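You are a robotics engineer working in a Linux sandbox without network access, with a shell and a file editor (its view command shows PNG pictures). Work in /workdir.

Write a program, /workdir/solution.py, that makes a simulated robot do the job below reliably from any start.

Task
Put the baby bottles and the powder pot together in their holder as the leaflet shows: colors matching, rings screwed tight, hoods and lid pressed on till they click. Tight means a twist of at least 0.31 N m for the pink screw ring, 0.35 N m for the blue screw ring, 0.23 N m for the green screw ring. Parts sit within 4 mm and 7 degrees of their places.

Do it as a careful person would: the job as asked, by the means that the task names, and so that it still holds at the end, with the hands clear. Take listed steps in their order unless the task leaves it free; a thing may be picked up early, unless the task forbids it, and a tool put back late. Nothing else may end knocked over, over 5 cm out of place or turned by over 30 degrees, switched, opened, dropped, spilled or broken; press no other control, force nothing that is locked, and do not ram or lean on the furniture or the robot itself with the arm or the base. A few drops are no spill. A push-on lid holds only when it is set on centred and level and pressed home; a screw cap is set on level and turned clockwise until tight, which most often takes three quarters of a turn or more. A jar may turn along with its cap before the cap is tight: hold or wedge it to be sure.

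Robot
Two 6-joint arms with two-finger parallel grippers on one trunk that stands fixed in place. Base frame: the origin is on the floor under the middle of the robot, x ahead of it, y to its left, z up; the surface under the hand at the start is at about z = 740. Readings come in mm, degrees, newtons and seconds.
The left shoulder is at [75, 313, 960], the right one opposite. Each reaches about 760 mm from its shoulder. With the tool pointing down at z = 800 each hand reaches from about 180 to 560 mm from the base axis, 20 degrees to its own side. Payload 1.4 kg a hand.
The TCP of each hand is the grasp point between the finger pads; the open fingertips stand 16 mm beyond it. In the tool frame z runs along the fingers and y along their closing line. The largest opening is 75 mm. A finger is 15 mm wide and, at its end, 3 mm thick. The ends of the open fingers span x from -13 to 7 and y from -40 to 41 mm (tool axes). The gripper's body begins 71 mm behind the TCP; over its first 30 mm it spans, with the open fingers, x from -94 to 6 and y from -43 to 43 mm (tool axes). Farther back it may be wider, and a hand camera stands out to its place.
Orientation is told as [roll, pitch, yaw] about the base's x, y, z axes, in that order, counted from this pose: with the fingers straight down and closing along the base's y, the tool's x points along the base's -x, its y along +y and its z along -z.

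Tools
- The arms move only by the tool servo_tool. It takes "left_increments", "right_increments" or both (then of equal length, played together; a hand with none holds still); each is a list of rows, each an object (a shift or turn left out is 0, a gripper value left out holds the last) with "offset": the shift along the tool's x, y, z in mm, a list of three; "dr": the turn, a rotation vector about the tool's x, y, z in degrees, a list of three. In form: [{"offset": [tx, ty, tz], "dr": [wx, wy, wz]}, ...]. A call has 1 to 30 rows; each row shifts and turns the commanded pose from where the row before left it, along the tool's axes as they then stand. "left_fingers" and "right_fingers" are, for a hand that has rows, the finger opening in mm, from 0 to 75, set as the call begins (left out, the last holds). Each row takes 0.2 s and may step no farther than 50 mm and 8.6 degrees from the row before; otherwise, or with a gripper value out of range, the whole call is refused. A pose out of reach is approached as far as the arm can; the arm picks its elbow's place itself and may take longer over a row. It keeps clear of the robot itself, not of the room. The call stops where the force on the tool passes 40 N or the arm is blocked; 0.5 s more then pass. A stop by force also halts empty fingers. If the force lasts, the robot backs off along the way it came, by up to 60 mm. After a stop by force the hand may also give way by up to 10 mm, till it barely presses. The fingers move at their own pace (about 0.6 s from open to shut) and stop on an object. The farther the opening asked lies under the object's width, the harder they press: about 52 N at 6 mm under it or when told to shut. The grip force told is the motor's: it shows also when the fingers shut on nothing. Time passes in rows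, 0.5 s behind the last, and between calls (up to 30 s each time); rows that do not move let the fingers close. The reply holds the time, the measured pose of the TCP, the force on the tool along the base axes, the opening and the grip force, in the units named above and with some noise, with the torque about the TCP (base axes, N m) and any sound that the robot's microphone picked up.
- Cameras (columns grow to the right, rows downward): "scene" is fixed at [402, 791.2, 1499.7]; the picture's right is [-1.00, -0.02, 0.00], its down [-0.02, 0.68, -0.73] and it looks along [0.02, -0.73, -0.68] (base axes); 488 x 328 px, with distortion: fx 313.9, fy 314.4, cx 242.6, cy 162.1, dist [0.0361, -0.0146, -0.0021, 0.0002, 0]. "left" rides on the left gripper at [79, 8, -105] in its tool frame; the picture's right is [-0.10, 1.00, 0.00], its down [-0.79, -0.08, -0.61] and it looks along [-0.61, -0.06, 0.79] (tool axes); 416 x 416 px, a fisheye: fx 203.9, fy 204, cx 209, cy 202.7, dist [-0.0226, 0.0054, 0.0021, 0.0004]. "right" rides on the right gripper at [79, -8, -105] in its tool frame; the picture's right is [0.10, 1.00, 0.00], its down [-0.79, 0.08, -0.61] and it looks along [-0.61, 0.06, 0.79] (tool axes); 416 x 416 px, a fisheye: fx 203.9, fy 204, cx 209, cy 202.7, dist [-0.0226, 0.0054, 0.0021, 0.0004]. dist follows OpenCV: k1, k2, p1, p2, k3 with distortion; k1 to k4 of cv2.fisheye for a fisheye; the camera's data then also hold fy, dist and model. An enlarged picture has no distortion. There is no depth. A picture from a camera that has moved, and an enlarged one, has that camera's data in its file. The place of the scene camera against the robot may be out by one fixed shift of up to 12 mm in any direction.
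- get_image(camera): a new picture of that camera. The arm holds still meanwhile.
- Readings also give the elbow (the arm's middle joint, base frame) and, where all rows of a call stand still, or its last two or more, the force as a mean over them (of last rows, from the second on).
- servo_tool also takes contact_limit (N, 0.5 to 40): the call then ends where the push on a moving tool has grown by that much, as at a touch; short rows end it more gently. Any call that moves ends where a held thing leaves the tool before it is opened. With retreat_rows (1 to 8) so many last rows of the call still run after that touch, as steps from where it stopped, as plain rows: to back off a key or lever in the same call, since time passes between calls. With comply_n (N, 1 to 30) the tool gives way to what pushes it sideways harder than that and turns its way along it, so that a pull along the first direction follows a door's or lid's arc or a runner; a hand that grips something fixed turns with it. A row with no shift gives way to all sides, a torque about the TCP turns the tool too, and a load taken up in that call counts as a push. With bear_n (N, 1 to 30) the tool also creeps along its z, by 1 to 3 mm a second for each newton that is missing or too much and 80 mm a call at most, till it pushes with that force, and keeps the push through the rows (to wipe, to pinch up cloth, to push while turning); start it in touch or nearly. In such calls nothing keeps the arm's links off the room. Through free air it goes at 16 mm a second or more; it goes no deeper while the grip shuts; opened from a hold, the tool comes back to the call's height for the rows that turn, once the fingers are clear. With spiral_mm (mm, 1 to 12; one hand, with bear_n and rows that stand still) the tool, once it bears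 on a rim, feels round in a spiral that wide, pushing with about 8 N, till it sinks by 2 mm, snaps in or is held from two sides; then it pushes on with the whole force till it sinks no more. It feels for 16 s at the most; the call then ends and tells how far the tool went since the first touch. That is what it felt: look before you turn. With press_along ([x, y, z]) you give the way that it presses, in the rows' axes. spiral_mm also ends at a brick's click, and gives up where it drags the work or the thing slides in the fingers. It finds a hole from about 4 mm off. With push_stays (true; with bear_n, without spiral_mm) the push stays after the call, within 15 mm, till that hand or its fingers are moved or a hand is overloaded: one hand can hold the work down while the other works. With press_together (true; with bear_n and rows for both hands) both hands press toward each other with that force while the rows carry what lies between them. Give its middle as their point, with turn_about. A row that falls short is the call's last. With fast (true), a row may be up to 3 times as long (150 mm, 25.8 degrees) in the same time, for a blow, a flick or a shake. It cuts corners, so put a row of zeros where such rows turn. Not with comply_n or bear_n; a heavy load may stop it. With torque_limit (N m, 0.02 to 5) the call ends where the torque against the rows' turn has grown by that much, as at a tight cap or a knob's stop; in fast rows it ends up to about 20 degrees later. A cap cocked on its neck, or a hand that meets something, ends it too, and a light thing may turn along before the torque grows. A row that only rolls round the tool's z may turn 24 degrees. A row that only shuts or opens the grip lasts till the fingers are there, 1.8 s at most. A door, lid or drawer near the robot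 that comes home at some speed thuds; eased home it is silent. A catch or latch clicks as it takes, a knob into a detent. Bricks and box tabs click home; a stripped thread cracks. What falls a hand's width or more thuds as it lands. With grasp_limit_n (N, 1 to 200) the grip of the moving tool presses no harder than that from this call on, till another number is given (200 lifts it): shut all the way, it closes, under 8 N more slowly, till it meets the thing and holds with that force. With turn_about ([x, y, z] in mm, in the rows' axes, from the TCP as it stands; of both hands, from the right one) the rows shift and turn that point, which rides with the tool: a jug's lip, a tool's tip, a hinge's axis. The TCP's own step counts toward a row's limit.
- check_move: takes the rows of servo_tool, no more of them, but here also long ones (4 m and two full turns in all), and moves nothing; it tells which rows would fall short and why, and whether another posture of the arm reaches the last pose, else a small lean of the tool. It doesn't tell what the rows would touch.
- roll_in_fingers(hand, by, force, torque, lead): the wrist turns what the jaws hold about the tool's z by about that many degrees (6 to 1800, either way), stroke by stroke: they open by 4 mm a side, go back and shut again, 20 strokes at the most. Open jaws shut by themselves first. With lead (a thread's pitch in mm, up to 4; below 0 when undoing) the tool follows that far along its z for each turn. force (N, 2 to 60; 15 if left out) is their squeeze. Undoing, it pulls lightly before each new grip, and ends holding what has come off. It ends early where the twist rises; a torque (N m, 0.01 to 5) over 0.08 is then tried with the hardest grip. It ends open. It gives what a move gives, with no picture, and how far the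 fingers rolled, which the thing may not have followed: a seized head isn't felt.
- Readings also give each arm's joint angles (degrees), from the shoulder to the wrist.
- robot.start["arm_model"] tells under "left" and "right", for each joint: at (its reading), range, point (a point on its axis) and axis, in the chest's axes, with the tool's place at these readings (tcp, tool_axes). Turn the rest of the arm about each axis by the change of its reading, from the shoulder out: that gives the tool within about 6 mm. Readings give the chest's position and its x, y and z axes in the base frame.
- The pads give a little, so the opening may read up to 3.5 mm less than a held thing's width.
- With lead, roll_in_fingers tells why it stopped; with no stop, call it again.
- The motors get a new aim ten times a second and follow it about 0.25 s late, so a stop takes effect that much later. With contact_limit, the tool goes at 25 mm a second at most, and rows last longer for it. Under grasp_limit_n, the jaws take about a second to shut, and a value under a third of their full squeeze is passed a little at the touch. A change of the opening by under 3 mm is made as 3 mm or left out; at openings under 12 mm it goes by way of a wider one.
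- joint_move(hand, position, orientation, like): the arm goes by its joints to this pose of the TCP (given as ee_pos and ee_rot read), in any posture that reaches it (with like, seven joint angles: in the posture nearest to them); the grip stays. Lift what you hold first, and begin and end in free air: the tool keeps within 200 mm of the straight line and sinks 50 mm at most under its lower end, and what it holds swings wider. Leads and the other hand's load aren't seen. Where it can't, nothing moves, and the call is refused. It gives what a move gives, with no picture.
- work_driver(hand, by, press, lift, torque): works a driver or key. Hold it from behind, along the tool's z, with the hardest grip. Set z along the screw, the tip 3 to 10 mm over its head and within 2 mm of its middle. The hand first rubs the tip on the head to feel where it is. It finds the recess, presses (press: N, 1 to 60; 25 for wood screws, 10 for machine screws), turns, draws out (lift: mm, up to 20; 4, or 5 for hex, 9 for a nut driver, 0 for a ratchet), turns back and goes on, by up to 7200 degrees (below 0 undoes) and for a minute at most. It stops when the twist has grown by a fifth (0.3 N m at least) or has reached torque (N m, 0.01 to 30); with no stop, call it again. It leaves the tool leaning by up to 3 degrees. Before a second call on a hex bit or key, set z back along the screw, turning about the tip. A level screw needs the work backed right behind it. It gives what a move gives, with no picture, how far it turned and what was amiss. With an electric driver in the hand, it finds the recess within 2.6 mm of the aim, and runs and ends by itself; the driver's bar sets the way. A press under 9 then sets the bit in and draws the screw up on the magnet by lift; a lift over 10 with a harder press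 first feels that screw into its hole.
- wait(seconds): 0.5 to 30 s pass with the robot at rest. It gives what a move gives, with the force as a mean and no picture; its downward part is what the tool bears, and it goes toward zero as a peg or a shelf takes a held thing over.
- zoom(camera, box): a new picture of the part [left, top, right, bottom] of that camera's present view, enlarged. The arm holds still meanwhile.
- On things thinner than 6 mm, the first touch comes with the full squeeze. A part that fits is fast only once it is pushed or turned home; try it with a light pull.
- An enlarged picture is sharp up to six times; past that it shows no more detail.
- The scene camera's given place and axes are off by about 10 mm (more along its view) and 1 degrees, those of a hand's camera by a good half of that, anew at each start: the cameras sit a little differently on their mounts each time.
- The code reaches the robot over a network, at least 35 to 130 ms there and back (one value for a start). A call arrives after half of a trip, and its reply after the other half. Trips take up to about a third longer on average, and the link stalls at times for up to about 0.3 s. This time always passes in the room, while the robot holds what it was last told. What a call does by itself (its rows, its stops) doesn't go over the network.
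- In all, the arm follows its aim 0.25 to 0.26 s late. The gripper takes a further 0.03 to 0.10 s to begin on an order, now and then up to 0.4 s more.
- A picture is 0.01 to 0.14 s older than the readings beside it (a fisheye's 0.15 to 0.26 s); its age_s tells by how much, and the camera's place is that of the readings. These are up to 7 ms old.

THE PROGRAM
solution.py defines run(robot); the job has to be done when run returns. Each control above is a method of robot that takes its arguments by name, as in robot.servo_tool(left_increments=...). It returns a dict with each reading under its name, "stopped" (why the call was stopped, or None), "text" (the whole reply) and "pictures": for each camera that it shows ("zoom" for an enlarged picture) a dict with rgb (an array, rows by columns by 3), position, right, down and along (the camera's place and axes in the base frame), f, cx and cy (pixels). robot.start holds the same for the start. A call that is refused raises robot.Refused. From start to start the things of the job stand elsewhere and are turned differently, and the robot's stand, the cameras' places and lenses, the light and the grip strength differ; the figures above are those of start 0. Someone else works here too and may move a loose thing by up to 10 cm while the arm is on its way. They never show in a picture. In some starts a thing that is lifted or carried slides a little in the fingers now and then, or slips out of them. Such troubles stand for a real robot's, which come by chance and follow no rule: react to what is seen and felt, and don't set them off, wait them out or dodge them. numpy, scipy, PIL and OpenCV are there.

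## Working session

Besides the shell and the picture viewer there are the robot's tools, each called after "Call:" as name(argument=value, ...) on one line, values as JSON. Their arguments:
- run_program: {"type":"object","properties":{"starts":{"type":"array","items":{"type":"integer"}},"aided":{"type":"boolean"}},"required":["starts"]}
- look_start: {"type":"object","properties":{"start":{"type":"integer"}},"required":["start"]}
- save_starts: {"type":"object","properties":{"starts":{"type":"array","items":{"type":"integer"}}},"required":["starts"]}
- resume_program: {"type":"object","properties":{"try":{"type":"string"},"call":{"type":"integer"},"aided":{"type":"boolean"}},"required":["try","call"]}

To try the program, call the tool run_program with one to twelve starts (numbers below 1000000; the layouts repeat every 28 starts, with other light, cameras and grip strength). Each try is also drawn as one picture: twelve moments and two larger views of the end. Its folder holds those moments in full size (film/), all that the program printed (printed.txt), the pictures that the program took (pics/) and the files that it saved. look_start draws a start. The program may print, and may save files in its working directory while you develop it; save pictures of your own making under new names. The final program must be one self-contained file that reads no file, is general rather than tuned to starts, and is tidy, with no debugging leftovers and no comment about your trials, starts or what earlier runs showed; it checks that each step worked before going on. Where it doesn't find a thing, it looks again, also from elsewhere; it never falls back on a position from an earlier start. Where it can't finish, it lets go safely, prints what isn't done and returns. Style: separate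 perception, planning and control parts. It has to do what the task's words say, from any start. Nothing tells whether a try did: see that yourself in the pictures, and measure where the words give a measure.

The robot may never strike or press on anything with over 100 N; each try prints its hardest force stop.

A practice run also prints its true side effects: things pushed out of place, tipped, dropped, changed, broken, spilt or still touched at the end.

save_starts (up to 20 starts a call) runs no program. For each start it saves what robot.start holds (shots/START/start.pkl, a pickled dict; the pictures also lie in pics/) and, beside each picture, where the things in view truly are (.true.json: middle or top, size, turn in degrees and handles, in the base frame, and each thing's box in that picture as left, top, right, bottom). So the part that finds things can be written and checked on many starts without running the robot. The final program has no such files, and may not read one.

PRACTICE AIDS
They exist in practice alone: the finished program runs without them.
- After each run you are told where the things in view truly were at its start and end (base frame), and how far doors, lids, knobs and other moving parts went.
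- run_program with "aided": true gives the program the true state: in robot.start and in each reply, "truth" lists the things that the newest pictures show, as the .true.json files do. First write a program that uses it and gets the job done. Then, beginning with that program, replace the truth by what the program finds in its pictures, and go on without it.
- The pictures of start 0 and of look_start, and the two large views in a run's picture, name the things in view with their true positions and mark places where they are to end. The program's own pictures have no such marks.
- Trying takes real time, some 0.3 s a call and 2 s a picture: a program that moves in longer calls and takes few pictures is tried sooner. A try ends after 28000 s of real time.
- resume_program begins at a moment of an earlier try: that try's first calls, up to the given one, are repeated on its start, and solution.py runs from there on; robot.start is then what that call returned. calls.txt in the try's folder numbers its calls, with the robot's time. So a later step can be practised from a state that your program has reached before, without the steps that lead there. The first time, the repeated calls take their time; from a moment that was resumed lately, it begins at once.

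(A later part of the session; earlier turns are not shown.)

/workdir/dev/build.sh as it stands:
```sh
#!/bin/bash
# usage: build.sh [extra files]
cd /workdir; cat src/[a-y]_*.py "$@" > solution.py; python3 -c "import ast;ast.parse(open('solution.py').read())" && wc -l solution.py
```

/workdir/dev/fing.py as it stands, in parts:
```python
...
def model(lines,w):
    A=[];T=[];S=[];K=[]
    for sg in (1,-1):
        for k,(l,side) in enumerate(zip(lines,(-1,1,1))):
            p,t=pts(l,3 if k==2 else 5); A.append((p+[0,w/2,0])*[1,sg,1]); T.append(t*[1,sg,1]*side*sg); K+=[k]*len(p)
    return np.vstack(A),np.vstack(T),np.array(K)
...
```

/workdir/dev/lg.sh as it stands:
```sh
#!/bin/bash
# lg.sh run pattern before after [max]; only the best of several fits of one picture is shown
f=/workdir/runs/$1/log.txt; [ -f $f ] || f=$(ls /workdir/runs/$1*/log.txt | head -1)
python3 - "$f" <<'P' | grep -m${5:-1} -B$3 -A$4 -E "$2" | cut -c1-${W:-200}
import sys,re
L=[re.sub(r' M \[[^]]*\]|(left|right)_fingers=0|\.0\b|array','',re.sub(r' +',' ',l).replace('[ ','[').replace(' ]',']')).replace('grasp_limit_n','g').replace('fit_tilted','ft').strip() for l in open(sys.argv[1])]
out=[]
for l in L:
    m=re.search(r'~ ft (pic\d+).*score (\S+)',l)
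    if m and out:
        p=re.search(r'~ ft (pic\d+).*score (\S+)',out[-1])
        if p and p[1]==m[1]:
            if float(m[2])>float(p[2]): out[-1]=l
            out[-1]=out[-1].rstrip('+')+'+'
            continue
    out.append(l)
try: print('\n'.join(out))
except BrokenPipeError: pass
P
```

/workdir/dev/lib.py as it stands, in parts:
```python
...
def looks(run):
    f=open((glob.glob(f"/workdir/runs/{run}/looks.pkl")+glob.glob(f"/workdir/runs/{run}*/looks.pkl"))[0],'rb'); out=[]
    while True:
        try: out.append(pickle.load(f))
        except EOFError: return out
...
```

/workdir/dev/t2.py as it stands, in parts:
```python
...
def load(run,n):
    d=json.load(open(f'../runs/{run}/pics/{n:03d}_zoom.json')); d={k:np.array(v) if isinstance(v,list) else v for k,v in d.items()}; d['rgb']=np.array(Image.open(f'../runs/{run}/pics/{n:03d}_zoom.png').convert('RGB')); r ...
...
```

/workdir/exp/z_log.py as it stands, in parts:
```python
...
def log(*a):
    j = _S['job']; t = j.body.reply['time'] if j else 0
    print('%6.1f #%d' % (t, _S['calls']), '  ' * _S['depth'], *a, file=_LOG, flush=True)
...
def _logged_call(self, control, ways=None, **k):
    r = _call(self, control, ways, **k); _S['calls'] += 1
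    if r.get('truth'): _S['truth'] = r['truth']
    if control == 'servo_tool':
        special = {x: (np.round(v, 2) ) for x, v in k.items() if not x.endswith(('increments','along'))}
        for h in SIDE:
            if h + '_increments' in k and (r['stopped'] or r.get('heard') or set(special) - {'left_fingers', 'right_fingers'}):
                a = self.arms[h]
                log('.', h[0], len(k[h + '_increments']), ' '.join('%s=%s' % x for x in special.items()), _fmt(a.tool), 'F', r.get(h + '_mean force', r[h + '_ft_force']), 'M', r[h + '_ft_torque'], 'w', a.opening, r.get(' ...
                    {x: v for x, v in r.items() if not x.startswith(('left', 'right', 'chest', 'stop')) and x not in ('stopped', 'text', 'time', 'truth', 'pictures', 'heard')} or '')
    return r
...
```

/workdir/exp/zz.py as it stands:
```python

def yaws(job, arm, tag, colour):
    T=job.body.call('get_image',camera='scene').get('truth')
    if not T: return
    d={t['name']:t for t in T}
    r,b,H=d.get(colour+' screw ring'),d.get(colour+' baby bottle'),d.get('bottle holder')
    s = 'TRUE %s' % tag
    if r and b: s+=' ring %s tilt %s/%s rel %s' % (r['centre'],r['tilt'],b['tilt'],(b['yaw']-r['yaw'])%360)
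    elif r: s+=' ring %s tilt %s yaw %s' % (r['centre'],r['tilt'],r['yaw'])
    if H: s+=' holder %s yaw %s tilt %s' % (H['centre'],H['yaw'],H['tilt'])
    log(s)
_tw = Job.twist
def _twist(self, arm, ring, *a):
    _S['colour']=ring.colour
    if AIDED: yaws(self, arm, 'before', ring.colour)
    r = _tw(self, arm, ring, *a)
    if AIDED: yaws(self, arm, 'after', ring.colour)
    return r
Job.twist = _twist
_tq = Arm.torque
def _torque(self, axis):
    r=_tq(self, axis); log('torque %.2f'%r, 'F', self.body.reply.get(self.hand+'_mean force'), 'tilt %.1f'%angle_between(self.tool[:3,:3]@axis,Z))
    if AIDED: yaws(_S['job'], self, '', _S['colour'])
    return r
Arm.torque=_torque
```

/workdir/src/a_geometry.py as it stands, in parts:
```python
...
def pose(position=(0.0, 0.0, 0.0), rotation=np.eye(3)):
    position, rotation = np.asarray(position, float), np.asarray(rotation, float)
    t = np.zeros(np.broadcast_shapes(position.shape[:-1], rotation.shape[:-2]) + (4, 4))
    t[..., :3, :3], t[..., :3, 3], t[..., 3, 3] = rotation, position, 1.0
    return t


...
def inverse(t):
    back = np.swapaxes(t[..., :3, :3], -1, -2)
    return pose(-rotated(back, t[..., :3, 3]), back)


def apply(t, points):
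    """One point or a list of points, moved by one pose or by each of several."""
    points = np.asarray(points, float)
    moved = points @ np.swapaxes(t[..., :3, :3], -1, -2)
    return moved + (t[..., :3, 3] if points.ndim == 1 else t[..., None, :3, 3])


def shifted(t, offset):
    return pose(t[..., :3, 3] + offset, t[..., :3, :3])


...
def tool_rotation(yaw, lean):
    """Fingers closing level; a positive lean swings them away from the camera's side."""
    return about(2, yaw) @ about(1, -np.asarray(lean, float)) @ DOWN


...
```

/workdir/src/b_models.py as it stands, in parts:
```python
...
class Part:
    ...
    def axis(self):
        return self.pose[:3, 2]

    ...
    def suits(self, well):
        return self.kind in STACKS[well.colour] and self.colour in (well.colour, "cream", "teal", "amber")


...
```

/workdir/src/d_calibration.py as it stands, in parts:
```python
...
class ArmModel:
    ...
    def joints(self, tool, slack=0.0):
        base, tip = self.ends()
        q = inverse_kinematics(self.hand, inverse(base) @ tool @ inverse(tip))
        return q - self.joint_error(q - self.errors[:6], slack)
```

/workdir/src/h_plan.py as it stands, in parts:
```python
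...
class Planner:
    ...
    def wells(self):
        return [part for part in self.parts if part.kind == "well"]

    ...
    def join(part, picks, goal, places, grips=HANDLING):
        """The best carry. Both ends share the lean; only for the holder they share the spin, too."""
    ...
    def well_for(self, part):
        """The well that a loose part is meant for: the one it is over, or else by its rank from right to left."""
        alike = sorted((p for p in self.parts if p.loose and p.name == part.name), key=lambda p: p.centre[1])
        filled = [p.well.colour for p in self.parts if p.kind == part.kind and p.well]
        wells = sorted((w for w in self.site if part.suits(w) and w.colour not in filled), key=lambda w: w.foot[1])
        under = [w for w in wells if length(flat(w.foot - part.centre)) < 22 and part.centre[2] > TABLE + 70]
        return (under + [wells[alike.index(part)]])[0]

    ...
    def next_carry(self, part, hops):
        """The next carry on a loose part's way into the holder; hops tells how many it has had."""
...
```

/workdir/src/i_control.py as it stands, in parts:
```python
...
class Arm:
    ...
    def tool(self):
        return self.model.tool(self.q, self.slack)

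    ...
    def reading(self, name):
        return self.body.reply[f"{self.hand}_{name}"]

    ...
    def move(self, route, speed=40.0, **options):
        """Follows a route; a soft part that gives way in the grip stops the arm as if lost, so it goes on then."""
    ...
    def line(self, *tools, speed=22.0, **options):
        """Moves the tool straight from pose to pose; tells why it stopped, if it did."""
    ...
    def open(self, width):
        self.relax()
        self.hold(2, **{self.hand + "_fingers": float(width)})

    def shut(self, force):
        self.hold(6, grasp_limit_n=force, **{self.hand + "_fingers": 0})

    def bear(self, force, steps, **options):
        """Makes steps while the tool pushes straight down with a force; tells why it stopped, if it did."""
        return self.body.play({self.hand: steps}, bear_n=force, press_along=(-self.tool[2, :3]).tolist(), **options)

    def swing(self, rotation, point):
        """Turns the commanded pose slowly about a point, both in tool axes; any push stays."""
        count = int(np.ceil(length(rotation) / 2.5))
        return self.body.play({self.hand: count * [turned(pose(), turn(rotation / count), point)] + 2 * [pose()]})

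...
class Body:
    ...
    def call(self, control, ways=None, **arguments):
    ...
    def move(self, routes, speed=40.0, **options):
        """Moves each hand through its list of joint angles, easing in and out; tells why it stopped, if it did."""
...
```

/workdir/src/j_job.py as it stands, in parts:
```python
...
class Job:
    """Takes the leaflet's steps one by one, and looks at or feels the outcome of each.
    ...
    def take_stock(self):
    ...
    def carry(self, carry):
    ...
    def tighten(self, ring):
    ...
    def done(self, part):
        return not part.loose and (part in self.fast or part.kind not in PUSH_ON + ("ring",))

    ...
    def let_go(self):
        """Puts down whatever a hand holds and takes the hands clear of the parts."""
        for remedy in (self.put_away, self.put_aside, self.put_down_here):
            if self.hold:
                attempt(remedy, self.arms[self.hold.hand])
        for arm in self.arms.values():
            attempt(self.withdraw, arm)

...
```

```bash
cd /workdir; grep -n "torque_limit\|roll_in" -B2 -A2 exp/p1.py | cut -c1-170 | head -30; grep -i "twist\b.*N m\|roll_in" runs/028_start20/printed.txt | cut -c1-330 | head -8; sed -n 1,60p exp/p4.py | cut -c1-150
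```

```text
15-    e.resync(h); e.show(h,'resync')
16-    # does it turn in the well?
17:    r=e.b.call('servo_tool',right_increments=[{'dr':[0,0,5]}]*6,torque_limit=0.5); e.show(h,'twist'); print(r['text'])
18-    e.tell(e.pic(h,'twisted'),'blue baby','holder')
19:    r=e.b.call('servo_tool',right_increments=[{'dr':[0,0,0]}]*8+[{'dr':[0,0,5]}]*6,torque_limit=0.5,bear_n=25); e.show(h,'twist25'); print(r['text'])
20-    e.tell(e.pic(h,'twisted2'),'blue baby','holder')
21-    e.resync(h)
blue ring: it took a twist of only 0.17 N m
blue ring: it took a twist of only 0.24 N m
blue ring: it took a twist of only 0.28 N m
blue ring: it took a twist of only 0.23 N m
blue ring: it took a twist of only 0.02 N m
green ring: it took a twist of only 0.11 N m
green ring: it took a twist of only -0.04 N m
green ring: it took a twist of only 0.00 N m
def run(robot):
    e=Exp(robot,20); h='right'; a=e.b.arms[h]; e.resync(h)
    H=np.array([334,-226,757.]); W=H+direction(-83)*(-40); W[2]=770
    T=e.down(h,W,7); e.go(h,shifted(T,120*Z),right_fingers=73); e.line(h,shifted(T,50*Z)); e.pic(h,'wells'); e.line(h,T,10); e.show(h,'at'); e.fingers
    e.line(h,shifted(T,70*Z),15); e.hold(h,3); e.show(h,'lifted'); e.truth('holder'); e.pic(h,'holder')
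    T2=e.down(h,W+[70,0,0],-30); e.line(h,shifted(T2,70*Z),15); e.truth('holder'); e.line(h,shifted(T2,-2*Z),8); e.hold(h,4,bear_n=4); e.show(h,'down'
    e.truth('holder')
    T=e.down(h,T2[:3,3],-120); e.go(h,shifted(T,90*Z)); e.line(h,T,10); e.show(h,'at'); e.fingers(h,0,6,grasp_limit_n=60); e.show(h,'shut')
    e.line(h,shifted(T,70*Z),15); e.hold(h,3); e.show(h,'lifted'); e.truth('holder'); e.pic(h,'holder')
    e.line(h,shifted(T,-2*Z),8); e.hold(h,4,bear_n=4); e.show(h,'down'); e.resync(h); e.fingers(h,73); e.line(h,shifted(T,70*Z))
```

```bash
cd /workdir; cat > exp/zring.py <<'E'

def _rel(job):
    T=job.body.call('get_image',camera='scene').get('truth'); d={t['name']:t for t in T}
    r,b,H=d.get('green screw ring'),d.get('green baby bottle'),d.get('bottle holder')
    return 'rel %s H %s tilt %s' % ((b['yaw']-r['yaw'])%360 if r and b else None, H and H['yaw'], b and b['tilt'])
def _xtwist(self, arm, ring, axis, lean):
    left=self.arms['left']; well=self.planner.wells[0]
    def say(tag): print('%s t%.0f M %.2f F %s'%(tag,self.body.reply['time'],_tq(arm,own_axis),np.round(arm.reading('ft_force'))), _rel(self), self.body.sounds[-1:] )
    T=pose(well.foot+16*Z, tool_rotation(-60,25))
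    left.move([left.model.joints(shifted(T,160*Z))],left_fingers=20); left.line(shifted(T,40*Z)); left.line(shifted(T,4*Z),speed=8)
    left.bear(30,14*[pose()],push_stays=True); print('left',left.reading('ft_force'),left.tool[:3,3].round())
    arm.shut(59); upright=arm.tool; foot, own_axis = apply(inverse(upright), ring.well.foot), upright[2, :3]
    say('shut'); arm.bear(20,10*[pose()]); say('pushed')
    arm.swing(15*axis@upright[:3,:3],foot); say('leant')
    for i in range(5): arm.swing(-3*own_axis,foot); say('cw3')
    for i in range(3): self.body.call('wait',seconds=8); say('wait')
    for i in range(5): arm.swing(3*own_axis,foot); say('ccw3')
    for i in range(16):
        s=arm.swing(-3*own_axis,foot); say('cw3')
        if s: print(s); break
    for i in range(3): self.body.call('wait',seconds=8); say('wait')
    for i in range(10): arm.swing(4*own_axis,foot); say('ccw4')
    raise SystemExit
def _assemble(self):
    self.take_stock(); self.holder_set=True; well=self.planner.wells[2]
    for kind in ('bottle','vent','teat','ring'):
        part=next(p for p in self.parts if p.kind==kind and p.suits(well) and self.planner.well_for(p) is well)
        for _ in range(4):
            if part.loose:
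                try: self.carry(self.planner.next_carry(part,self.hops[part]))
                except Mishap as m: print(m); self.let_go()
    try: self.tighten(part)
    except SystemExit: pass
Job.twist=_xtwist; Job.assemble=_assemble
E
dev/build.sh exp/z_log.py exp/zz.py exp/zring.py
```

```text
2684 solution.py
```

Call:
run_program(starts=[20], aided=true)

```text
start 20: the program ran to its end; ended at 250 s after 175 calls; force stops 0; side effects: none; picture: runs/038_start20/film.png
truly, at the start (base frame, mm): bottle holder middle [393.0, -203.0, 757.0], turned -89.0 degrees; pink baby bottle middle [376.0, 174.0, 796.0], turned -142.0 degrees; vent tube middle [565.0, -282.0, 752.0], turned -114.0 degrees; rubber teat middle [244.0, -109.0, 758.0], turned 109.0 degrees; blue baby bottle middle [345.0, 16.0, 796.0], turned -98.0 degrees; vent tube middle [441.0, -524.0, 756.0], turned -123.0 degrees; rubber teat middle [389.0, -434.0, 758.0], turned 12.0 degrees; green baby bottle middle [290.0, 112.0, 796.0], turned -101.0 degrees; vent tube middle [564.0, -497.0, 752.0], turned -172.0 degrees; rubber teat middle [321.0, -574.0, 758.0], turned -122.0 degrees; milk powder pot middle [515.0, -174.0, 770.0], turned 19.0 degrees; pink screw ring middle [595.0, -593.0, 751.0], turned 151.0 degrees; pink bottle hood middle [523.0, 172.0, 762.0], turned -131.0 degrees; blue screw ring middle [308.0, -444.0, 751.0], turned 37.0 degrees; blue bottle hood middle [266.0, 12.0, 762.0], turned -115.0 degrees; green screw ring middle [272.0, -333.0, 751.0], turned 86.0 degrees
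truly, at the end (base frame, mm): bottle holder middle [393.0, -203.0, 757.0], turned -89.0 degrees; pink baby bottle middle [376.0, 174.0, 796.0], turned -143.0 degrees; vent tube middle [565.0, -282.0, 752.0], turned -114.0 degrees; rubber teat middle [244.0, -109.0, 758.0], turned 109.0 degrees; blue baby bottle middle [346.0, 13.0, 796.0], turned -102.0 degrees; vent tube middle [336.0, -345.0, 752.0], turned 34.0 degrees; rubber teat middle [389.0, -434.0, 758.0], turned 12.0 degrees; green baby bottle middle [388.0, 113.0, 766.0], turned 68.0 degrees; vent tube middle [564.0, -497.0, 752.0], turned -172.0 degrees; rubber teat middle [395.0, -245.0, 766.0], turned -11.0 degrees; milk powder pot middle [515.0, -174.0, 770.0], turned 19.0 degrees; pink screw ring middle [595.0, -593.0, 751.0], turned 151.0 degrees; pink bottle hood middle [523.0, 172.0, 762.0], turned -131.0 degrees; blue screw ring middle [308.0, -444.0, 751.0], turned 37.0 degrees; blue bottle hood middle [266.0, 12.0, 762.0], turned -115.0 degrees; green screw ring middle [394.0, -244.0, 759.0], turned 87.0 degrees
it slipped out of the fingers
it is not where it was seen before
it is not where it was seen before
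it is not where it was seen before
it does not sit right
it is not where it was seen before
it is not where it was seen before
it is not where it was seen before
it is not where it was seen before
it does not sit right
the hand does not get to it
the hand does not get to it
it does not sit right
it is not where it was seen before
Traceback (most recent call last):
  File "solution.py", line 2622, in run
    try: job.assemble()
         ~~~~~~~~~~~~^^
  File "solution.py", line 2682, in _assemble
    try: self.tighten(part)
         ~~~~~~~~~~~~^^^^^^
  File "solution.py", line 2522, in g
    try: r = f(self, *a, **k)
             ~^^^^^^^^^^^^^^^
  File "solution.py", line 2340, in tighten
    hand, stroke, *_ = self.planner.stroke(ring)
                       ~~~~~~~~~~~~~~~~~~~^^^^^^
  File "solution.py", line 1722, in stroke
    wedge = self.wedge(hand, ring, tools, obstacles)
  File "solution.py", line 1738, in wedge
    foot, options, lengthwise = ring.well.foot, [], ring.well.pose[:3, 0]
                                ^^^^^^^^^^^^^^
AttributeError: 'NoneType' object has no attribute 'foot'

Not done: yellow lid, green hood, pink hood, blue ring, green ring, teal vent, pink ring, cream pot, teal vent, teal vent, amber teat, blue hood, pink bottle, amber teat, amber teat, green bottle, blue bottle
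time 249 calls 175 cpu 49
```

```bash
cd /workdir; W=190 dev/lg.sh 038_start20 "slipped" 9 1 1 2>/dev/null; echo; W=190 dev/lg.sh 037_start8 "slipped" 8 32 1 2>/dev/null
```

```text
0 #0 take_stock
42.5 #39 take R Carry(right green bottle@[288. 111. 820.]/0 lean 5 -> seat [391. -246. 828.] lean 5 cost 0.1)
79 #43 ~ judge pic23 Sight 0.91 green bottle@[287.1 111.3 821.8]/0 d[-0.9 0.2 1.8] [green baby bottle [290, 112, 796] yaw -101 tilt 0 z[740, 852]]
81.4 #44 centre [0.3 -0.1 0.] -> [0.3 -0.1 0.] 0
83.9 #45 . r 6 g=40  T[286.6 109.8 817.6] yaw 80 lean 5 F [-0.7, -0.76, 0.81] w 50.6
85.5 #46 take -> True
85.5 #46 seat R green well@[390.6 -246.3 768.]/0
85.5 #46 sight_seat R green well@[390.6 -246.3 768.]/0
87.3 #47 . r 18 T[277.5 92.8 954.5] yaw 80 lean 6 F [-2.4, -3.6, -1.2] w 26.6 stopped in row 4 (right hand): the held thing left the tool; the comma
91.8 #49 MISHAP it slipped out of the fingers
91.8 #49 MISHAP it slipped out of the fingers

166 #95 inspect L cream pot@[467.1 76.6 798.]/0 [468.1 77.4 752.8]
166 #96 ~ ft pic34 cream pot@[468.1 77. 802.9]/1 d[0.1 -0.3 0.1] score 0.68 [milk powder pot [474, 76, 779] yaw 103 tilt 0 z[748, 809]]
166 #96 === step, cpu 52
166 #96 take L Carry(left pink bottle@[428.1 184.5 820.]/0 lean 0 -> seat [242. -6. 828.] lean 0 cost 0)
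169.7 #100 ~ judge pic36 Sight 0.89 pink bottle@[427.9 186. 822.8]/0 d[-0.2 1.5 2.8] [pink baby bottle [434, 183, 796] yaw 178 tilt 0 z[740, 852]]
173.7 #102 centre [-1.3 1.4 -2.4] -> [1. -0. -3.3] 1
176.1 #103 . l 6 g=40  T[426.7 186.1 826.4] yaw -20 lean 0 F [-0.02, -0.06, -0.19] w 51.5
177.6 #104 . l 5 T[425.9 186.6 886.7] yaw -20 lean -1 F [1.5, 0, -1.1] w 31.7 stopped in row 5 (left hand): the held thing left the tool; the comman
179.2 #106 MISHAP it slipped out of the fingers
179.2 #106 let_go
182 #108 === step, cpu 53
182 #108 look_round
226.1 #141 ~ review pic37 moved ['pink bottle [10. -1. -0.]'] gone []
226.1 #141 ~ review pic49 moved [] gone ['blue bottle']
226.1 #141 ~ review pic51 moved [] gone ['pink bottle']
226.1 #141 take L Carry(left pink bottle@[437.5 185.4 820.]/0 lean 0 -> seat [240. -7. 828.] lean 0 cost 0)
239.9 #145 ~ judge pic58 Sight 0.90 pink bottle@[437.4 186.2 822.9]/0 d[-0.1 0.8 2.9] [pink baby bottle [443, 184, 796] yaw -169 tilt 0 z[740, 852]]
242.5 #146 centre [-0.3 -0.6 -0.8] -> [-0.3 -0.6 -0.8] 0
244.9 #147 . l 6 g=40  T[437.3 187.4 822.1] yaw -30 lean 0 F [0.14, -0.25, 1.47] w 51.5
246.5 #148 take -> True
246.5 #148 seat L pink well@[239.7 -5.5 768.]/0
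246.5 #148 sight_seat L pink well@[239.7 -5.5 768.]/0
249.9 #150 look_at_held L
249.9 #151 ~ ft pic60 pink bottle@[265.5 -50.5 888.5]/1 d[-0. 0. 1.1] score 0.57 [pink baby bottle [274, -53, 859] yaw -169 tilt 0 z[803, 915]]+
249.9 #151 look_at_held -> None inside [-1.1 -0.3 78.] axis [1. 0. -100.]
249.9 #152 ~ fit_parts pic61 ['well'] Fit q0.94 s1.00 d[0.1 0.2 2.3]
249.9 #152 sight_seat -> (T[238.7 -6. 828.3] yaw -30 lean 0, [239.3 -6.3 750.3])
249.9 #152 lower_on L T[238.7 -6. 828.3] yaw -30 lean 0 [239.3 -6.3 750.3]
258.1 #157 centre [2.1 0. -29.] -> [0.3 0.6 -29.2] 3
260.3 #158 . l 7 contact_limit=16 T[238.7 -7. 831.9] yaw -30 lean 0 F [1.1, 0, 0.9] w 51.5
262.1 #159 . l 6 bear_n=5 T[238.5 -6.8 830.7] yaw -30 lean 0 F [0.11, 0.33, 4.83] w 51.5
262.1 #159 lower_on -> True
262.1 #159 lowered [-0.3 -0.7 2.5]
265.9 #162 inspect L pink bottle@[239.2 -6.5 828.]/0 [239.3 -6.3 750.3]
265.9 #163 ~ ft pic62 pink bottle@[238.6 -5.1 832.9]/1 d[-0.7 1.2 2.6] score 0.63 [pink baby bottle [247, -7, 804] yaw -169 tilt 0 z[748, 860]]
265.9 #163 === step, cpu 63
265.9 #163 take L Carry(left blue bottle@[532.4 234.3 820.]/0 lean 7 -> seat [314. 21. 828.] lean 7 cost 0.1)
270.8 #167 ~ judge pic64 Sight 0.88 blue bottle@[530.9 235.1 823.2]/0 d[-1.4 0.8 3.2] [blue baby bottle [537, 233, 796] yaw -177 tilt 0 z[740, 852]]
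273.2 #168 centre [0.7 -1.1 -0.2] -> [0.7 -1.1 -0.2] 0
275.6 #169 . l 6 g=40  T[528.8 236.4 821.1] yaw -9 lean 7 F [-0.63, 0.08, 1.32] w 51.5
277.2 #170 take -> True
```

```bash
cd /workdir; grep -c "slipped" runs/03*/log.txt | grep -v ":0"; ls -d runs/03[0-9]_* | wc -l; python3 - <<'E'
s=open('/workdir/exp/zring.py').read()
i=s.index('def _assemble'); 
s=s[:i]+'''_np=Job.next_part
def _next(self):
    well=self.planner.wells[2]
    for kind in ('bottle','vent','teat','ring'):
        if any(p.kind==kind and p.well is well and self.done(p) for p in self.parts): continue
        return next((p for p in self.parts if p.kind==kind and (p.well is well or p.loose and p.suits(well) and self.planner.well_for(p) is well)),None)
Job.next_part=_next
Job.prepare=lambda self: None
_as=Job.assemble
def _assemble(self):
    try: _as(self)
    except SystemExit: pass
Job.twist=_xtwist; Job.assemble=_assemble
'''
open('/workdir/exp/zring.py','w').write(s)
E
dev/build.sh exp/z_log.py exp/zz.py exp/zring.py; sed -n 1,95p src/e_search.py | cut -c1-160
```

```text
runs/037_start8/log.txt:1
runs/038_start20/log.txt:2
16
2686 solution.py


# =============================================================================
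# Perception: finding the parts
# =============================================================================

# The ways in which a part rests: the tilt of its axis and the height of its origin over the table.
USUAL_RESTS = {"well": [(0, PLATE)], "vent": [(81, 3.3), (0, 10)]}
FALLEN_RESTS = {"bottle": [(90, 25.8)], "pot": [(90, 26)], "hood": [(90, 26), (180, 45)], "teat": [(110, 16.4)],
                "ring": [(90, 26), (180, 21.5)], "lid": [(180, 12)]}


@dataclass
class Sighting:
    """A part as one picture shows it, in the camera's frame."""
    picture: Picture
    kind: str
    colour: str
    seen: np.ndarray
    score: float

    @property
    def part(self):
        return Part(self.kind, self.colour, self.picture.camera @ self.seen)


def resting_pose(spot, azimuth, tilt, height):
    return pose(flat(spot) + (TABLE + height) * Z, about(2, azimuth) @ about(1, tilt))


def patches(picture, part, view, thorough):
    """For each patch of the part's colour: its middle, or pixels all over it where it is larger than the part."""
    mask = ((picture.paint(part) > 0.5) & view).astype(np.uint8)
    _, labels, stats, middles = cv2.connectedComponentsWithStats(mask)
    for label in np.flatnonzero(stats[1:, cv2.CC_STAT_AREA] >= 12) + 1:
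        pixel = picture.pixel_size(picture.on_level(middles[label], TABLE + 30))
        size = stats[label, cv2.CC_STAT_AREA] * pixel ** 2 / part.shape.patch
        seeds = middles[label][None][:int(0.2 < size < 2.6)]
        if size > 1.5 and thorough:
            step = int(12 / pixel) + 1
            seeds = np.vstack([seeds, step * np.argwhere(labels[::step, ::step] == label)[:, ::-1]])
        spots = picture.on_level(seeds, TABLE + 30)
        yield seeds[(spots[:, 0] > 100) & (spots[:, 0] < 900) & (np.abs(spots[:, 1]) < 950)]


def guesses(picture, part, pixel, tilt, height):
    """The ways in which the part may rest at a tilt so that its colour shows at the pixel."""
    lying = 0 < tilt < 180
    for azimuth in range(0, 360, 15) if lying else [0]:
        rest = resting_pose(np.zeros(3), azimuth, tilt, height)
        mark = apply(rest, part.shape.mark)
        spot = picture.on_level(pixel, mark[2])
        bulge = 0.75 * part.shape.radius * (part.kind == "bottle" and not lying)
        yield part.at(shifted(rest, spot - mark + bulge * unit(flat(spot - picture.eye))))


def judge(picture, part, search, others=(), loose=6.0):
    """Fits a part near a guess and scores the fit from 0 to 1; loose tells how far its height may be off."""
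    tilt = (3, 3, 10) if abs(part.axis[2]) < 0.9 else 0
    fit = fit_parts(picture, [part], search, (30, 30, loose), tilt, others)
    found = part.at(fit.motion @ part.pose)
    score = np.sqrt(fit.quality * overlap(picture, found, others)) * ramp(fit.share, 0.3, 0.7)
    return Sighting(picture, part.kind, part.colour, inverse(picture.camera) @ found.pose, float(score))


def detect(picture, wanted, known=(), thorough=False, fallen=False):
    """All that looks like one of the wanted (kind, colour) pairs and is none of the known parts."""
    found, view = [], picture.open_view(known)
    for kind, colour in sorted(set(wanted)):
        part = Part(kind, colour, pose())
        rests = USUAL_RESTS.get(kind, [(0, 0)]) + fallen * FALLEN_RESTS.get(kind, [])
        for seeds, rest in itertools.product(patches(picture, part, view, thorough), rests):
            if 0 < rest[0] < 180 and len(seeds) > 8:
                seeds = seeds[::len(seeds) // 8]
            rough = [(overlap(picture, guess), guess) for seed in seeds for guess in guesses(picture, part, seed, *rest)]
            rough.sort(key=lambda item: -item[0])
            found += [judge(picture, guess, 14.0, known) for score, guess in rough[:1 + 3 * thorough] if score > 0.12]
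    return [sighting for sighting in found if sighting.score > 0.3]


def calibrate(pictures, tracks):
    """Adjusts the arm models so that all sightings of each part agree, and tells where the parts' centres lie."""
    models = list(dict.fromkeys(picture.model for picture in pictures))
    sightings = [sighting for track in tracks for sighting in track]
    owner = np.repeat(np.arange(len(tracks)), [len(track) for track in tracks])
    hands = np.array([s.picture.model.hand for s in sightings])
    q, slack = (np.array([getattr(s.picture, key) for s in sightings]) for key in ("q", "slack"))
    seen = np.array([apply(s.seen, SHAPES[s.kind].centre) for s in sightings])
    distance = length(seen)[:, None]
    doubt = np.array([[2.0 if s.kind in ("teat", "vent", "well") else 1.0] for s in sightings])
    spots = np.array([np.median([s.part.centre for s in track], 0) for track in tracks])
    kinds = [track[0].kind for track in tracks]
    levels = np.array([TABLE + SHAPES[kind].centre[2] + PLATE * (kind == "well") for kind in kinds])
    loose = np.array([100.0 if kind == "vent" else 0.5 for kind in kinds])
    size = len(ArmModel.USUAL)
```

Call:
run_program(starts=[20], aided=true)

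```text
start 20: the program ran to its end; ended at 310 s after 177 calls; force stops 0; side effects: bb caddy is still touched; bb bottle1 is still touched; picture: runs/039_start20/film.png
truly, at the start (base frame, mm): bottle holder middle [393.0, -203.0, 757.0], turned -89.0 degrees; pink baby bottle middle [376.0, 174.0, 796.0], turned -142.0 degrees; vent tube middle [565.0, -282.0, 752.0], turned -114.0 degrees; rubber teat middle [244.0, -109.0, 758.0], turned 109.0 degrees; blue baby bottle middle [345.0, 16.0, 796.0], turned -98.0 degrees; vent tube middle [441.0, -524.0, 756.0], turned -123.0 degrees; rubber teat middle [389.0, -434.0, 758.0], turned 12.0 degrees; green baby bottle middle [290.0, 112.0, 796.0], turned -101.0 degrees; vent tube middle [564.0, -497.0, 752.0], turned -172.0 degrees; rubber teat middle [321.0, -574.0, 758.0], turned -122.0 degrees; milk powder pot middle [515.0, -174.0, 770.0], turned 19.0 degrees; pink screw ring middle [595.0, -593.0, 751.0], turned 151.0 degrees; pink bottle hood middle [523.0, 172.0, 762.0], turned -131.0 degrees; blue screw ring middle [308.0, -444.0, 751.0], turned 37.0 degrees; blue bottle hood middle [266.0, 12.0, 762.0], turned -115.0 degrees; green screw ring middle [272.0, -333.0, 751.0], turned 86.0 degrees
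truly, at the end (base frame, mm): bottle holder middle [393.0, -204.0, 757.0], turned -89.0 degrees; pink baby bottle middle [376.0, 174.0, 796.0], turned -142.0 degrees; vent tube middle [565.0, -282.0, 752.0], turned -114.0 degrees; rubber teat middle [244.0, -109.0, 758.0], turned 109.0 degrees; blue baby bottle middle [350.0, 8.0, 796.0], turned -98.0 degrees; rubber teat middle [355.0, -395.0, 758.0], turned 12.0 degrees; green baby bottle middle [395.0, -245.0, 804.0], turned 142.0 degrees; vent tube middle [564.0, -497.0, 752.0], turned -172.0 degrees; rubber teat middle [394.0, -244.0, 883.0], turned 114.0 degrees; milk powder pot middle [515.0, -174.0, 770.0], turned 19.0 degrees; pink screw ring middle [595.0, -593.0, 751.0], turned 151.0 degrees; pink bottle hood middle [523.0, 172.0, 762.0], turned -131.0 degrees; blue screw ring middle [308.0, -444.0, 751.0], turned 37.0 degrees; blue bottle hood middle [266.0, 12.0, 762.0], turned -115.0 degrees; green screw ring middle [395.0, -245.0, 860.0], turned 87.0 degrees; green bottle hood middle [497.0, -40.0, 762.0], turned 10.0 degrees
pecial = {x: (np.round(v, 2) ) for x, v in k.items() if not x.endswith(('increments','along'))}
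                   ~~~~~~~~^^^^^^
    return _wrapfunc(a, 'round', decimals=decimals, out=out)
    return _wrapit(obj, method, *args, **kwds)
    result = getattr(arr, method)(*args, **kwds)
numpy._core._exceptions._UFuncOutputCastingError: Cannot cast ufunc 'multiply' output from dtype('float64') to dtype('bool') with casting rule 'same_kind'

Not done: yellow lid, green hood, pink hood, blue ring, green ring, teal vent, pink ring, cream pot, amber teat, amber teat, teal vent, pink bottle, blue hood, blue bottle
time 310 calls 177 cpu 54
```

```bash
cd /workdir; sed -i 's/special = {x: (np.round(v, 2) )/special = {x: (v if isinstance(v, bool) else np.round(v, 2))/' exp/z_log.py; grep -n "special = " exp/z_log.py | cut -c1-140; dev/build.sh exp/z_log.py exp/zz.py exp/zring.py
```

```text
44:        special = {x: (v if isinstance(v, bool) else np.round(v, 2)) for x, v in k.items() if not x.endswith(('increments','along'))}
2686 solution.py
```

Call:
run_program(starts=[20], aided=true)

```text
start 20: the program ran to its end; ended at 395 s after 246 calls; force stops 1, the hardest at 40 N; side effects: bb ring2 is still touched; bb caddy is still touched; picture: runs/040_start20/film.png
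truly, at the start (base frame, mm): bottle holder middle [393.0, -203.0, 757.0], turned -89.0 degrees; pink baby bottle middle [376.0, 174.0, 796.0], turned -142.0 degrees; vent tube middle [565.0, -282.0, 752.0], turned -114.0 degrees; rubber teat middle [244.0, -109.0, 758.0], turned 109.0 degrees; blue baby bottle middle [345.0, 16.0, 796.0], turned -98.0 degrees; vent tube middle [441.0, -524.0, 756.0], turned -123.0 degrees; rubber teat middle [389.0, -434.0, 758.0], turned 12.0 degrees; green baby bottle middle [290.0, 112.0, 796.0], turned -101.0 degrees; vent tube middle [564.0, -497.0, 752.0], turned -172.0 degrees; rubber teat middle [321.0, -574.0, 758.0], turned -122.0 degrees; milk powder pot middle [515.0, -174.0, 770.0], turned 19.0 degrees; pink screw ring middle [595.0, -593.0, 751.0], turned 151.0 degrees; pink bottle hood middle [523.0, 172.0, 762.0], turned -131.0 degrees; blue screw ring middle [308.0, -444.0, 751.0], turned 37.0 degrees; blue bottle hood middle [266.0, 12.0, 762.0], turned -115.0 degrees; green screw ring middle [272.0, -333.0, 751.0], turned 86.0 degrees
truly, at the end (base frame, mm): bottle holder middle [406.0, -219.0, 757.0], turned -92.0 degrees; pink baby bottle middle [376.0, 174.0, 796.0], turned -142.0 degrees; vent tube middle [565.0, -282.0, 752.0], turned -114.0 degrees; rubber teat middle [244.0, -109.0, 758.0], turned 109.0 degrees; blue baby bottle middle [359.0, -1.0, 796.0], turned -100.0 degrees; rubber teat middle [389.0, -434.0, 758.0], turned 12.0 degrees; green baby bottle middle [396.0, -266.0, 808.0], turned 115.0 degrees; vent tube middle [564.0, -497.0, 752.0], turned -172.0 degrees; rubber teat middle [379.0, -280.0, 884.0], turned 87.0 degrees; milk powder pot middle [515.0, -174.0, 770.0], turned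 19.0 degrees; pink screw ring middle [595.0, -593.0, 751.0], turned 151.0 degrees; pink bottle hood middle [523.0, 172.0, 762.0], turned -131.0 degrees; blue screw ring middle [308.0, -444.0, 751.0], turned 37.0 degrees; blue bottle hood middle [266.0, 12.0, 762.0], turned -115.0 degrees; green screw ring middle [385.0, -275.0, 862.0], turned 73.0 degrees; green bottle hood middle [497.0, -40.0, 762.0], turned 10.0 degrees
50 F [ 0. -2. 17.] rel 65.0 H -91.0 tilt 15 []
wait t308 M 0.29 F [ 0. -4. 23.] rel 67.0 H -92.0 tilt 15 []
wait t316 M 0.21 F [-1. -3. 18.] rel 67.0 H -92.0 tilt 15 []
wait t325 M 0.23 F [ 0. -4. 23.] rel 67.0 H -92.0 tilt 15 []
ccw3 t326 M 0.03 F [-1. -4. 22.] rel 66.0 H -92.0 tilt 15 []
ccw3 t328 M -0.14 F [-0. -3. 18.] rel 66.0 H -92.0 tilt 15 []
ccw3 t329 M -0.25 F [-2. -2. 18.] rel 64.0 H -91.0 tilt 15 []
ccw3 t331 M -0.33 F [-1. -2. 17.] rel 63.0 H -90.0 tilt 15 []
ccw3 t332 M -0.30 F [ 1. -2. 18.] rel 62.0 H -89.0 tilt 14 []
cw3 t334 M -0.14 F [-1. -4. 20.] rel 61.0 H -89.0 tilt 14 []
cw3 t335 M 0.15 F [-2. -2. 18.] rel 60.0 H -89.0 tilt 14 []
cw3 t337 M 0.34 F [-1. -2. 18.] rel 61.0 H -89.0 tilt 14 []
cw3 t338 M 0.43 F [-2. -3. 24.] rel 62.0 H -90.0 tilt 14 []
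cw3 t340 M 0.44 F [-0. -1. 17.] rel 64.0 H -90.0 tilt 14 []
cw3 t341 M 0.60 F [ 1. -3. 24.] rel 66.0 H -90.0 tilt 14 []
cw3 t342 M 0.53 F [-0. -2. 19.] rel 67.0 H -91.0 tilt 13 []
cw3 t344 M 0.69 F [-2. -4. 25.] rel 69.0 H -91.0 tilt 13 []
cw3 t345 M 0.66 F [-0. -3. 24.] rel 72.0 H -91.0 tilt 13 []
cw3 t346 M 0.62 F [-1. -5. 27.] rel 73.0 H -92.0 tilt 13 []
cw3 t348 M 0.58 F [ 1. -4. 24.] rel 75.0 H -92.0 tilt 12 []
cw3 t349 M 0.50 F [ 0.  1. 15.] rel 75.0 H -92.0 tilt 11 []
cw3 t351 M 0.34 F [ 2. -0. 17.] rel 76.0 H -93.0 tilt 10 []
cw3 t352 M 0.06 F [ 1. -1. 16.] rel 76.0 H -92.0 tilt 10 []
cw3 t354 M 0.03 F [-1. -2. 14.] rel 76.0 H -92.0 tilt 10 []
cw3 t355 M 0.11 F [-1. -4. 19.] rel 75.0 H -92.0 tilt 10 []
wait t364 M 0.08 F [-0. -1. 13.] rel 73.0 H -92.0 tilt 10 []
wait t372 M 0.02 F [-1. -2. 18.] rel 71.0 H -92.0 tilt 9 []
wait t381 M -0.06 F [ 1. -1. 16.] rel 69.0 H -92.0 tilt 9 []
ccw4 t382 M -0.07 F [ 1. -3. 16.] rel 69.0 H -92.0 tilt 10 []
ccw4 t384 M -0.04 F [-1. -3. 19.] rel 68.0 H -92.0 tilt 11 []
ccw4 t385 M -0.02 F [-0. -2. 18.] rel 67.0 H -92.0 tilt 11 []
ccw4 t386 M -0.11 F [-2. -1. 14.] rel 67.0 H -92.0 tilt 12 []
ccw4 t388 M -0.33 F [-0. -2. 17.] rel 65.0 H -92.0 tilt 12 []
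ccw4 t389 M -0.42 F [-2. -3. 19.] rel 62.0 H -92.0 tilt 13 []
ccw4 t391 M -0.56 F [ 0. -2. 18.] rel 58.0 H -92.0 tilt 13 []
ccw4 t392 M -0.45 F [ 1. -3. 19.] rel 54.0 H -92.0 tilt 14 []
ccw4 t394 M -0.23 F [ 0. -1. 15.] rel 48.0 H -92.0 tilt 15 []
ccw4 t395 M -0.25 F [-0. -2. 15.] rel 42.0 H -92.0 tilt 15 []
Not done: yellow lid, green hood, pink hood, blue ring, green ring, teal vent, pink ring, cream pot, amber teat, teal vent, pink bottle, blue hood, amber teat, blue bottle
time 395 calls 246 cpu 51
```

```bash
cd /workdir; head -12 runs/040_start20/printed.txt | cut -c1-120; W=200 dev/lg.sh 040_start20 "stopped" 3 3 2 2>/dev/null; W=170 dev/lg.sh 040_start20 "take R Carry\(right green bottle" 0 14 1 2>/dev/null
```

```text
left [1.2, -1.3, 0.0] [384. -80. 769.]
shut t287 M -0.00 F [-1. -2.  0.] rel 53.0 H -89.0 tilt 1 []
pushed t290 M 0.10 F [ 1.  1. 17.] rel 52.0 H -89.0 tilt 1 []
leant t292 M 0.26 F [ 0.  1. 17.] rel 53.0 H -89.0 tilt 16 []
cw3 t294 M 0.26 F [-1. -0. 18.] rel 55.0 H -90.0 tilt 16 []
cw3 t295 M 0.27 F [-1. -0. 16.] rel 58.0 H -90.0 tilt 16 []
cw3 t296 M 0.41 F [ 0. -2. 23.] rel 61.0 H -90.0 tilt 16 []
cw3 t298 M 0.44 F [-0. -1. 19.] rel 62.0 H -90.0 tilt 15 []
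cw3 t299 M 0.50 F [ 0. -2. 17.] rel 65.0 H -91.0 tilt 15 []
wait t308 M 0.29 F [ 0. -4. 23.] rel 67.0 H -92.0 tilt 15 []
wait t316 M 0.21 F [-1. -3. 18.] rel 67.0 H -92.0 tilt 15 []
wait t325 M 0.23 F [ 0. -4. 23.] rel 67.0 H -92.0 tilt 15 []
256.8 #144 screw R arr(19, 4, 4)
259 #145 . r 6 g=45  T[389.1 -246.1 867.2] yaw 130 lean 0 F [0.25, 0.43, 0.17] w 51.5
265.3 #146 . r 29 bear_n=16 T[390. -248.4 865.4] yaw -49 lean 1 F [0.9, -1.3, 17.1] w 51.2
285.3 #156 . l 14 bear_n=30 push_stays=True T[384.2 -79.8 769.5] yaw -59 lean 23 F [-2.22, 1.98, 12.27] w 19.8 stopped in row 8 (left hand): the force on the tool passed its limit a
287.2 #157 . r 6 g=59  T[388.3 -248.4 866.9] yaw 9 lean 0 F [-0.37, -0.02, -0.03] w 50.6
289.8 #159 . r 10 bear_n=20 T[388. -248.8 864.3] yaw 9 lean 0 F [0.88, 0.84, 13.51] w 50.6
42.6 #39 take R Carry(right green bottle@[287.8 111.5 820.]/0 lean 5 -> seat [390. -246. 828.] lean 5 cost 0.1)
80.6 #45 ~ judge pic23 Sight 0.89 green bottle@[286.3 111.8 821.7]/0 d[-1.5 0.3 1.7] [green baby bottle [290, 112, 796] yaw -101 tilt 0 z[740, 852]]
83 #46 centre [-0.3 0.9 -2.5] -> [-0.3 0.9 -2.5] 0
85.5 #47 . r 6 g=40  T[286.7 110.4 820.7] yaw 79 lean 5 F [0.26, -0.01, 1.24] w 50.6
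87.1 #48 take -> True
87.1 #48 seat R green well@[390.5 -245.8 768.]/0
87.1 #48 sight_seat R green well@[390.5 -245.8 768.]/0
91.4 #50 look_at_held R
91.4 #51 ~ ft pic25 green bottle@[364.4 -201.3 886.]/2 d[-0.1 0.4 -2.8] score 0.77 [green baby bottle [368, -199, 860] yaw -100 tilt 2 z[803, 917]]
91.4 #51 look_at_held -> None inside [3. -0. 81.8] axis [-6. 0. -100.]
91.4 #52 ~ fit_parts pic26 ['well'] Fit q0.90 s1.00 d[-0.2 0.7 -1.2]
91.4 #52 sight_seat -> (T[389.9 -245.6 828.6] yaw 79 lean 3, [390. -243.9 746.8])
91.4 #52 lower_on R T[389.9 -245.6 828.6] yaw 79 lean 3 [390. -243.9 746.8]
96.1 #55 centre [1.1 0.4 -29.8] -> [0.8 0.3 -30.1] 1
98.2 #56 . r 7 contact_limit=16 T[389.8 -247. 831.5] yaw 79 lean 3 F [0.2, 0.2, 4.1] w 50.6
```

```bash
cd /workdir; for r in 037_start20 037_start2; do grep -E "twist [LR]|TRUE (before|after)" runs/$r/log.txt | sed -E 's/ holder.*//; s/ring \[[^]]*\] //; s/TRUE *//; s/@.*//; s/ +/ /g; s/tilt [0-9/]+//' | tr '\n' ';'; echo; done; python3 - <<'E'
import re
for l in open('/workdir/runs/040_start20/log.txt'):
    pass
E
sed -n '160,170p' runs/040_start20/calls.txt; ls runs/040_start20/film
```

```text
 635.9 #376 before  rel 59.0; 635.9 #376 twist R blue ring; 662.2 #405 after  rel 71.0; 744.5 #439 before  rel 68.0; 744.5 #439 twist R blue ring; 766.3 #462 after  rel 73.0; 872.0 #513 before  rel 43.0; 872.0 #513 twist R green ring; 893.4 #532 after  rel 55.0;1007.3 #585 before  rel 282.0;1007.3 #585 twist R pink ring;1032.2 #611 after  rel 291.0;
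 596.4 #356 before  rel 251.0; 596.4 #356 twist R green ring; 617.7 #375 after  rel 263.0; 722.7 #426 before  rel 347.0; 722.7 #426 twist R blue ring; 751.9 #460 after  rel 0.0; 865.4 #514 before  rel 300.0; 865.4 #514 twist L pink ring; 892.2 #545 after  rel 312.0; 971.1 #576 before  rel 307.0; 971.1 #576 twist L pink ring;1007.0 #622 after  rel 315.0;1088.4 #656 before  rel 313.0;1088.4 #656 twist L pink ring;1114.0 #683 after  rel 315.0;
160 289.9 s get_image
161 292.2 s servo_tool
162 292.3 s get_image
163 293.6 s servo_tool
164 293.7 s get_image
165 295.1 s servo_tool
166 295.1 s get_image
167 296.5 s servo_tool
168 296.5 s get_image
169 297.9 s servo_tool
170 297.9 s get_image
00_0s.png
01_74s.png
02_166s.png
03_272s.png
04_325s.png
05_337s.png
06_345s.png
07_351s.png
08_381s.png
09_387s.png
10_394s.png
11_395s.png
```

```bash
cd /workdir; cat > dev/rel.py <<'E'
import sys,pickle,re
for run in sys.argv[1:]:
    f=open(f'/workdir/runs/{run}/looks.pkl','rb'); L=[]
    while True:
        try: L.append(pickle.load(f))
        except Exception: break
    T={}
    for l in open(f'/workdir/runs/{run}/log.txt'):
        m=re.match(r' *([\d.]+) #.*pic(\d+)',l)
        if m: T.setdefault(int(m[2]),float(m[1]))
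    for c in ('pink','blue','green'):
        out=[];last=None
        for l in L:
            d={t['name']:t for t in l['truth'] or []}; r,b=d.get(c+' screw ring'),d.get(c+' baby bottle')
            if r and b and abs(r['centre'][2]-860)<3 and abs(r['centre'][0]-b['centre'][0])<8:
                v=(b['yaw']-r['yaw'])%360
                if v!=last: out.append('%d@%s'%(v,'%.0f'%T[l['n']] if l['n'] in T else 'p%d'%l['n']))
                last=v
        print(run,c,' '.join(out))
E
python3 dev/rel.py 037_start20 037_start2; grep -E "(take [LR] Carry\(\w+ \w+ (hood|lid)|press_home|heard|snap)" runs/037_start2/log.txt | cut -c1-110
```

```text
037_start20 pink 291@p142 290@p157 289@p160 287@1241 273@1343 274@p192 275@1397
037_start20 blue 71@671 73@772 72@931 69@p142 70@p152 69@1241
037_start20 green 55@p133 54@1397 52@1450
037_start2 pink 312@900 315@1014 314@p147 313@1288
037_start2 blue 0@761 357@900 341@1014 332@p128
037_start2 green 263@623 264@647 261@761 260@p142
  42.3 #39  take R Carry(right green hood@[322.5  66.9 770. ]/0 lean 0 -> rest [ 343. -412.  770.] lean 0 cost
1115.6 #684  take L Carry(left yellow lid@[437.9 374.6 746. ]/0 lean 0 -> rest [299.  72. 746.] lean 0 cost 0.
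1147.6 #701  take R Carry(right yellow lid@[299.3  73.1 746. ]/0 lean 0 -> seat [ 458. -145.  806.] lean 0 cos
1186.4 #723      . r 9 bear_n=16 T[ 458.8 -153.9  817.9] yaw -25 lean 0 F [1.2, -0.25, 12.16] M [-0.18, 0.09, 
1190.0 #726  take R Carry(right green hood@[ 346.  -419.6  770. ]/0 lean 12 -> seat [447. -74. 893.] lean 12 c
1217.4 #744      . r 9 bear_n=24 T[443.4 -76.6 889.7] yaw -4 lean 12 F [-0.51, 0.2, 19.81] M [-0.49, 0.31, -0.
1220.9 #747  take L Carry(left pink hood@[333.1 443.9 770. ]/0 lean 7 -> seat [425.  83. 893.] lean 7 cost 0.3
1288.1 #784  press_home pink hood@[425.1  84.6 892.6]/0
1298.7 #791      . l 9 bear_n=24 T[426.9  84.1 922.2] yaw -49 lean 9 F [0.59, -0.11, 18.64] M [0.07, 0.11, -0.
1300.7 #793  take L Carry(left blue hood@[325.  251.5 770. ]/0 lean 12 -> seat [436.   5. 893.] lean 12 cost 0
1333.4 #812      . l 4 bear_n=8 spiral_mm=4 T[436.3   3.7 896. ] yaw -55 lean 12 F [0.01, -0.1, 7.51] M [-0.02
```

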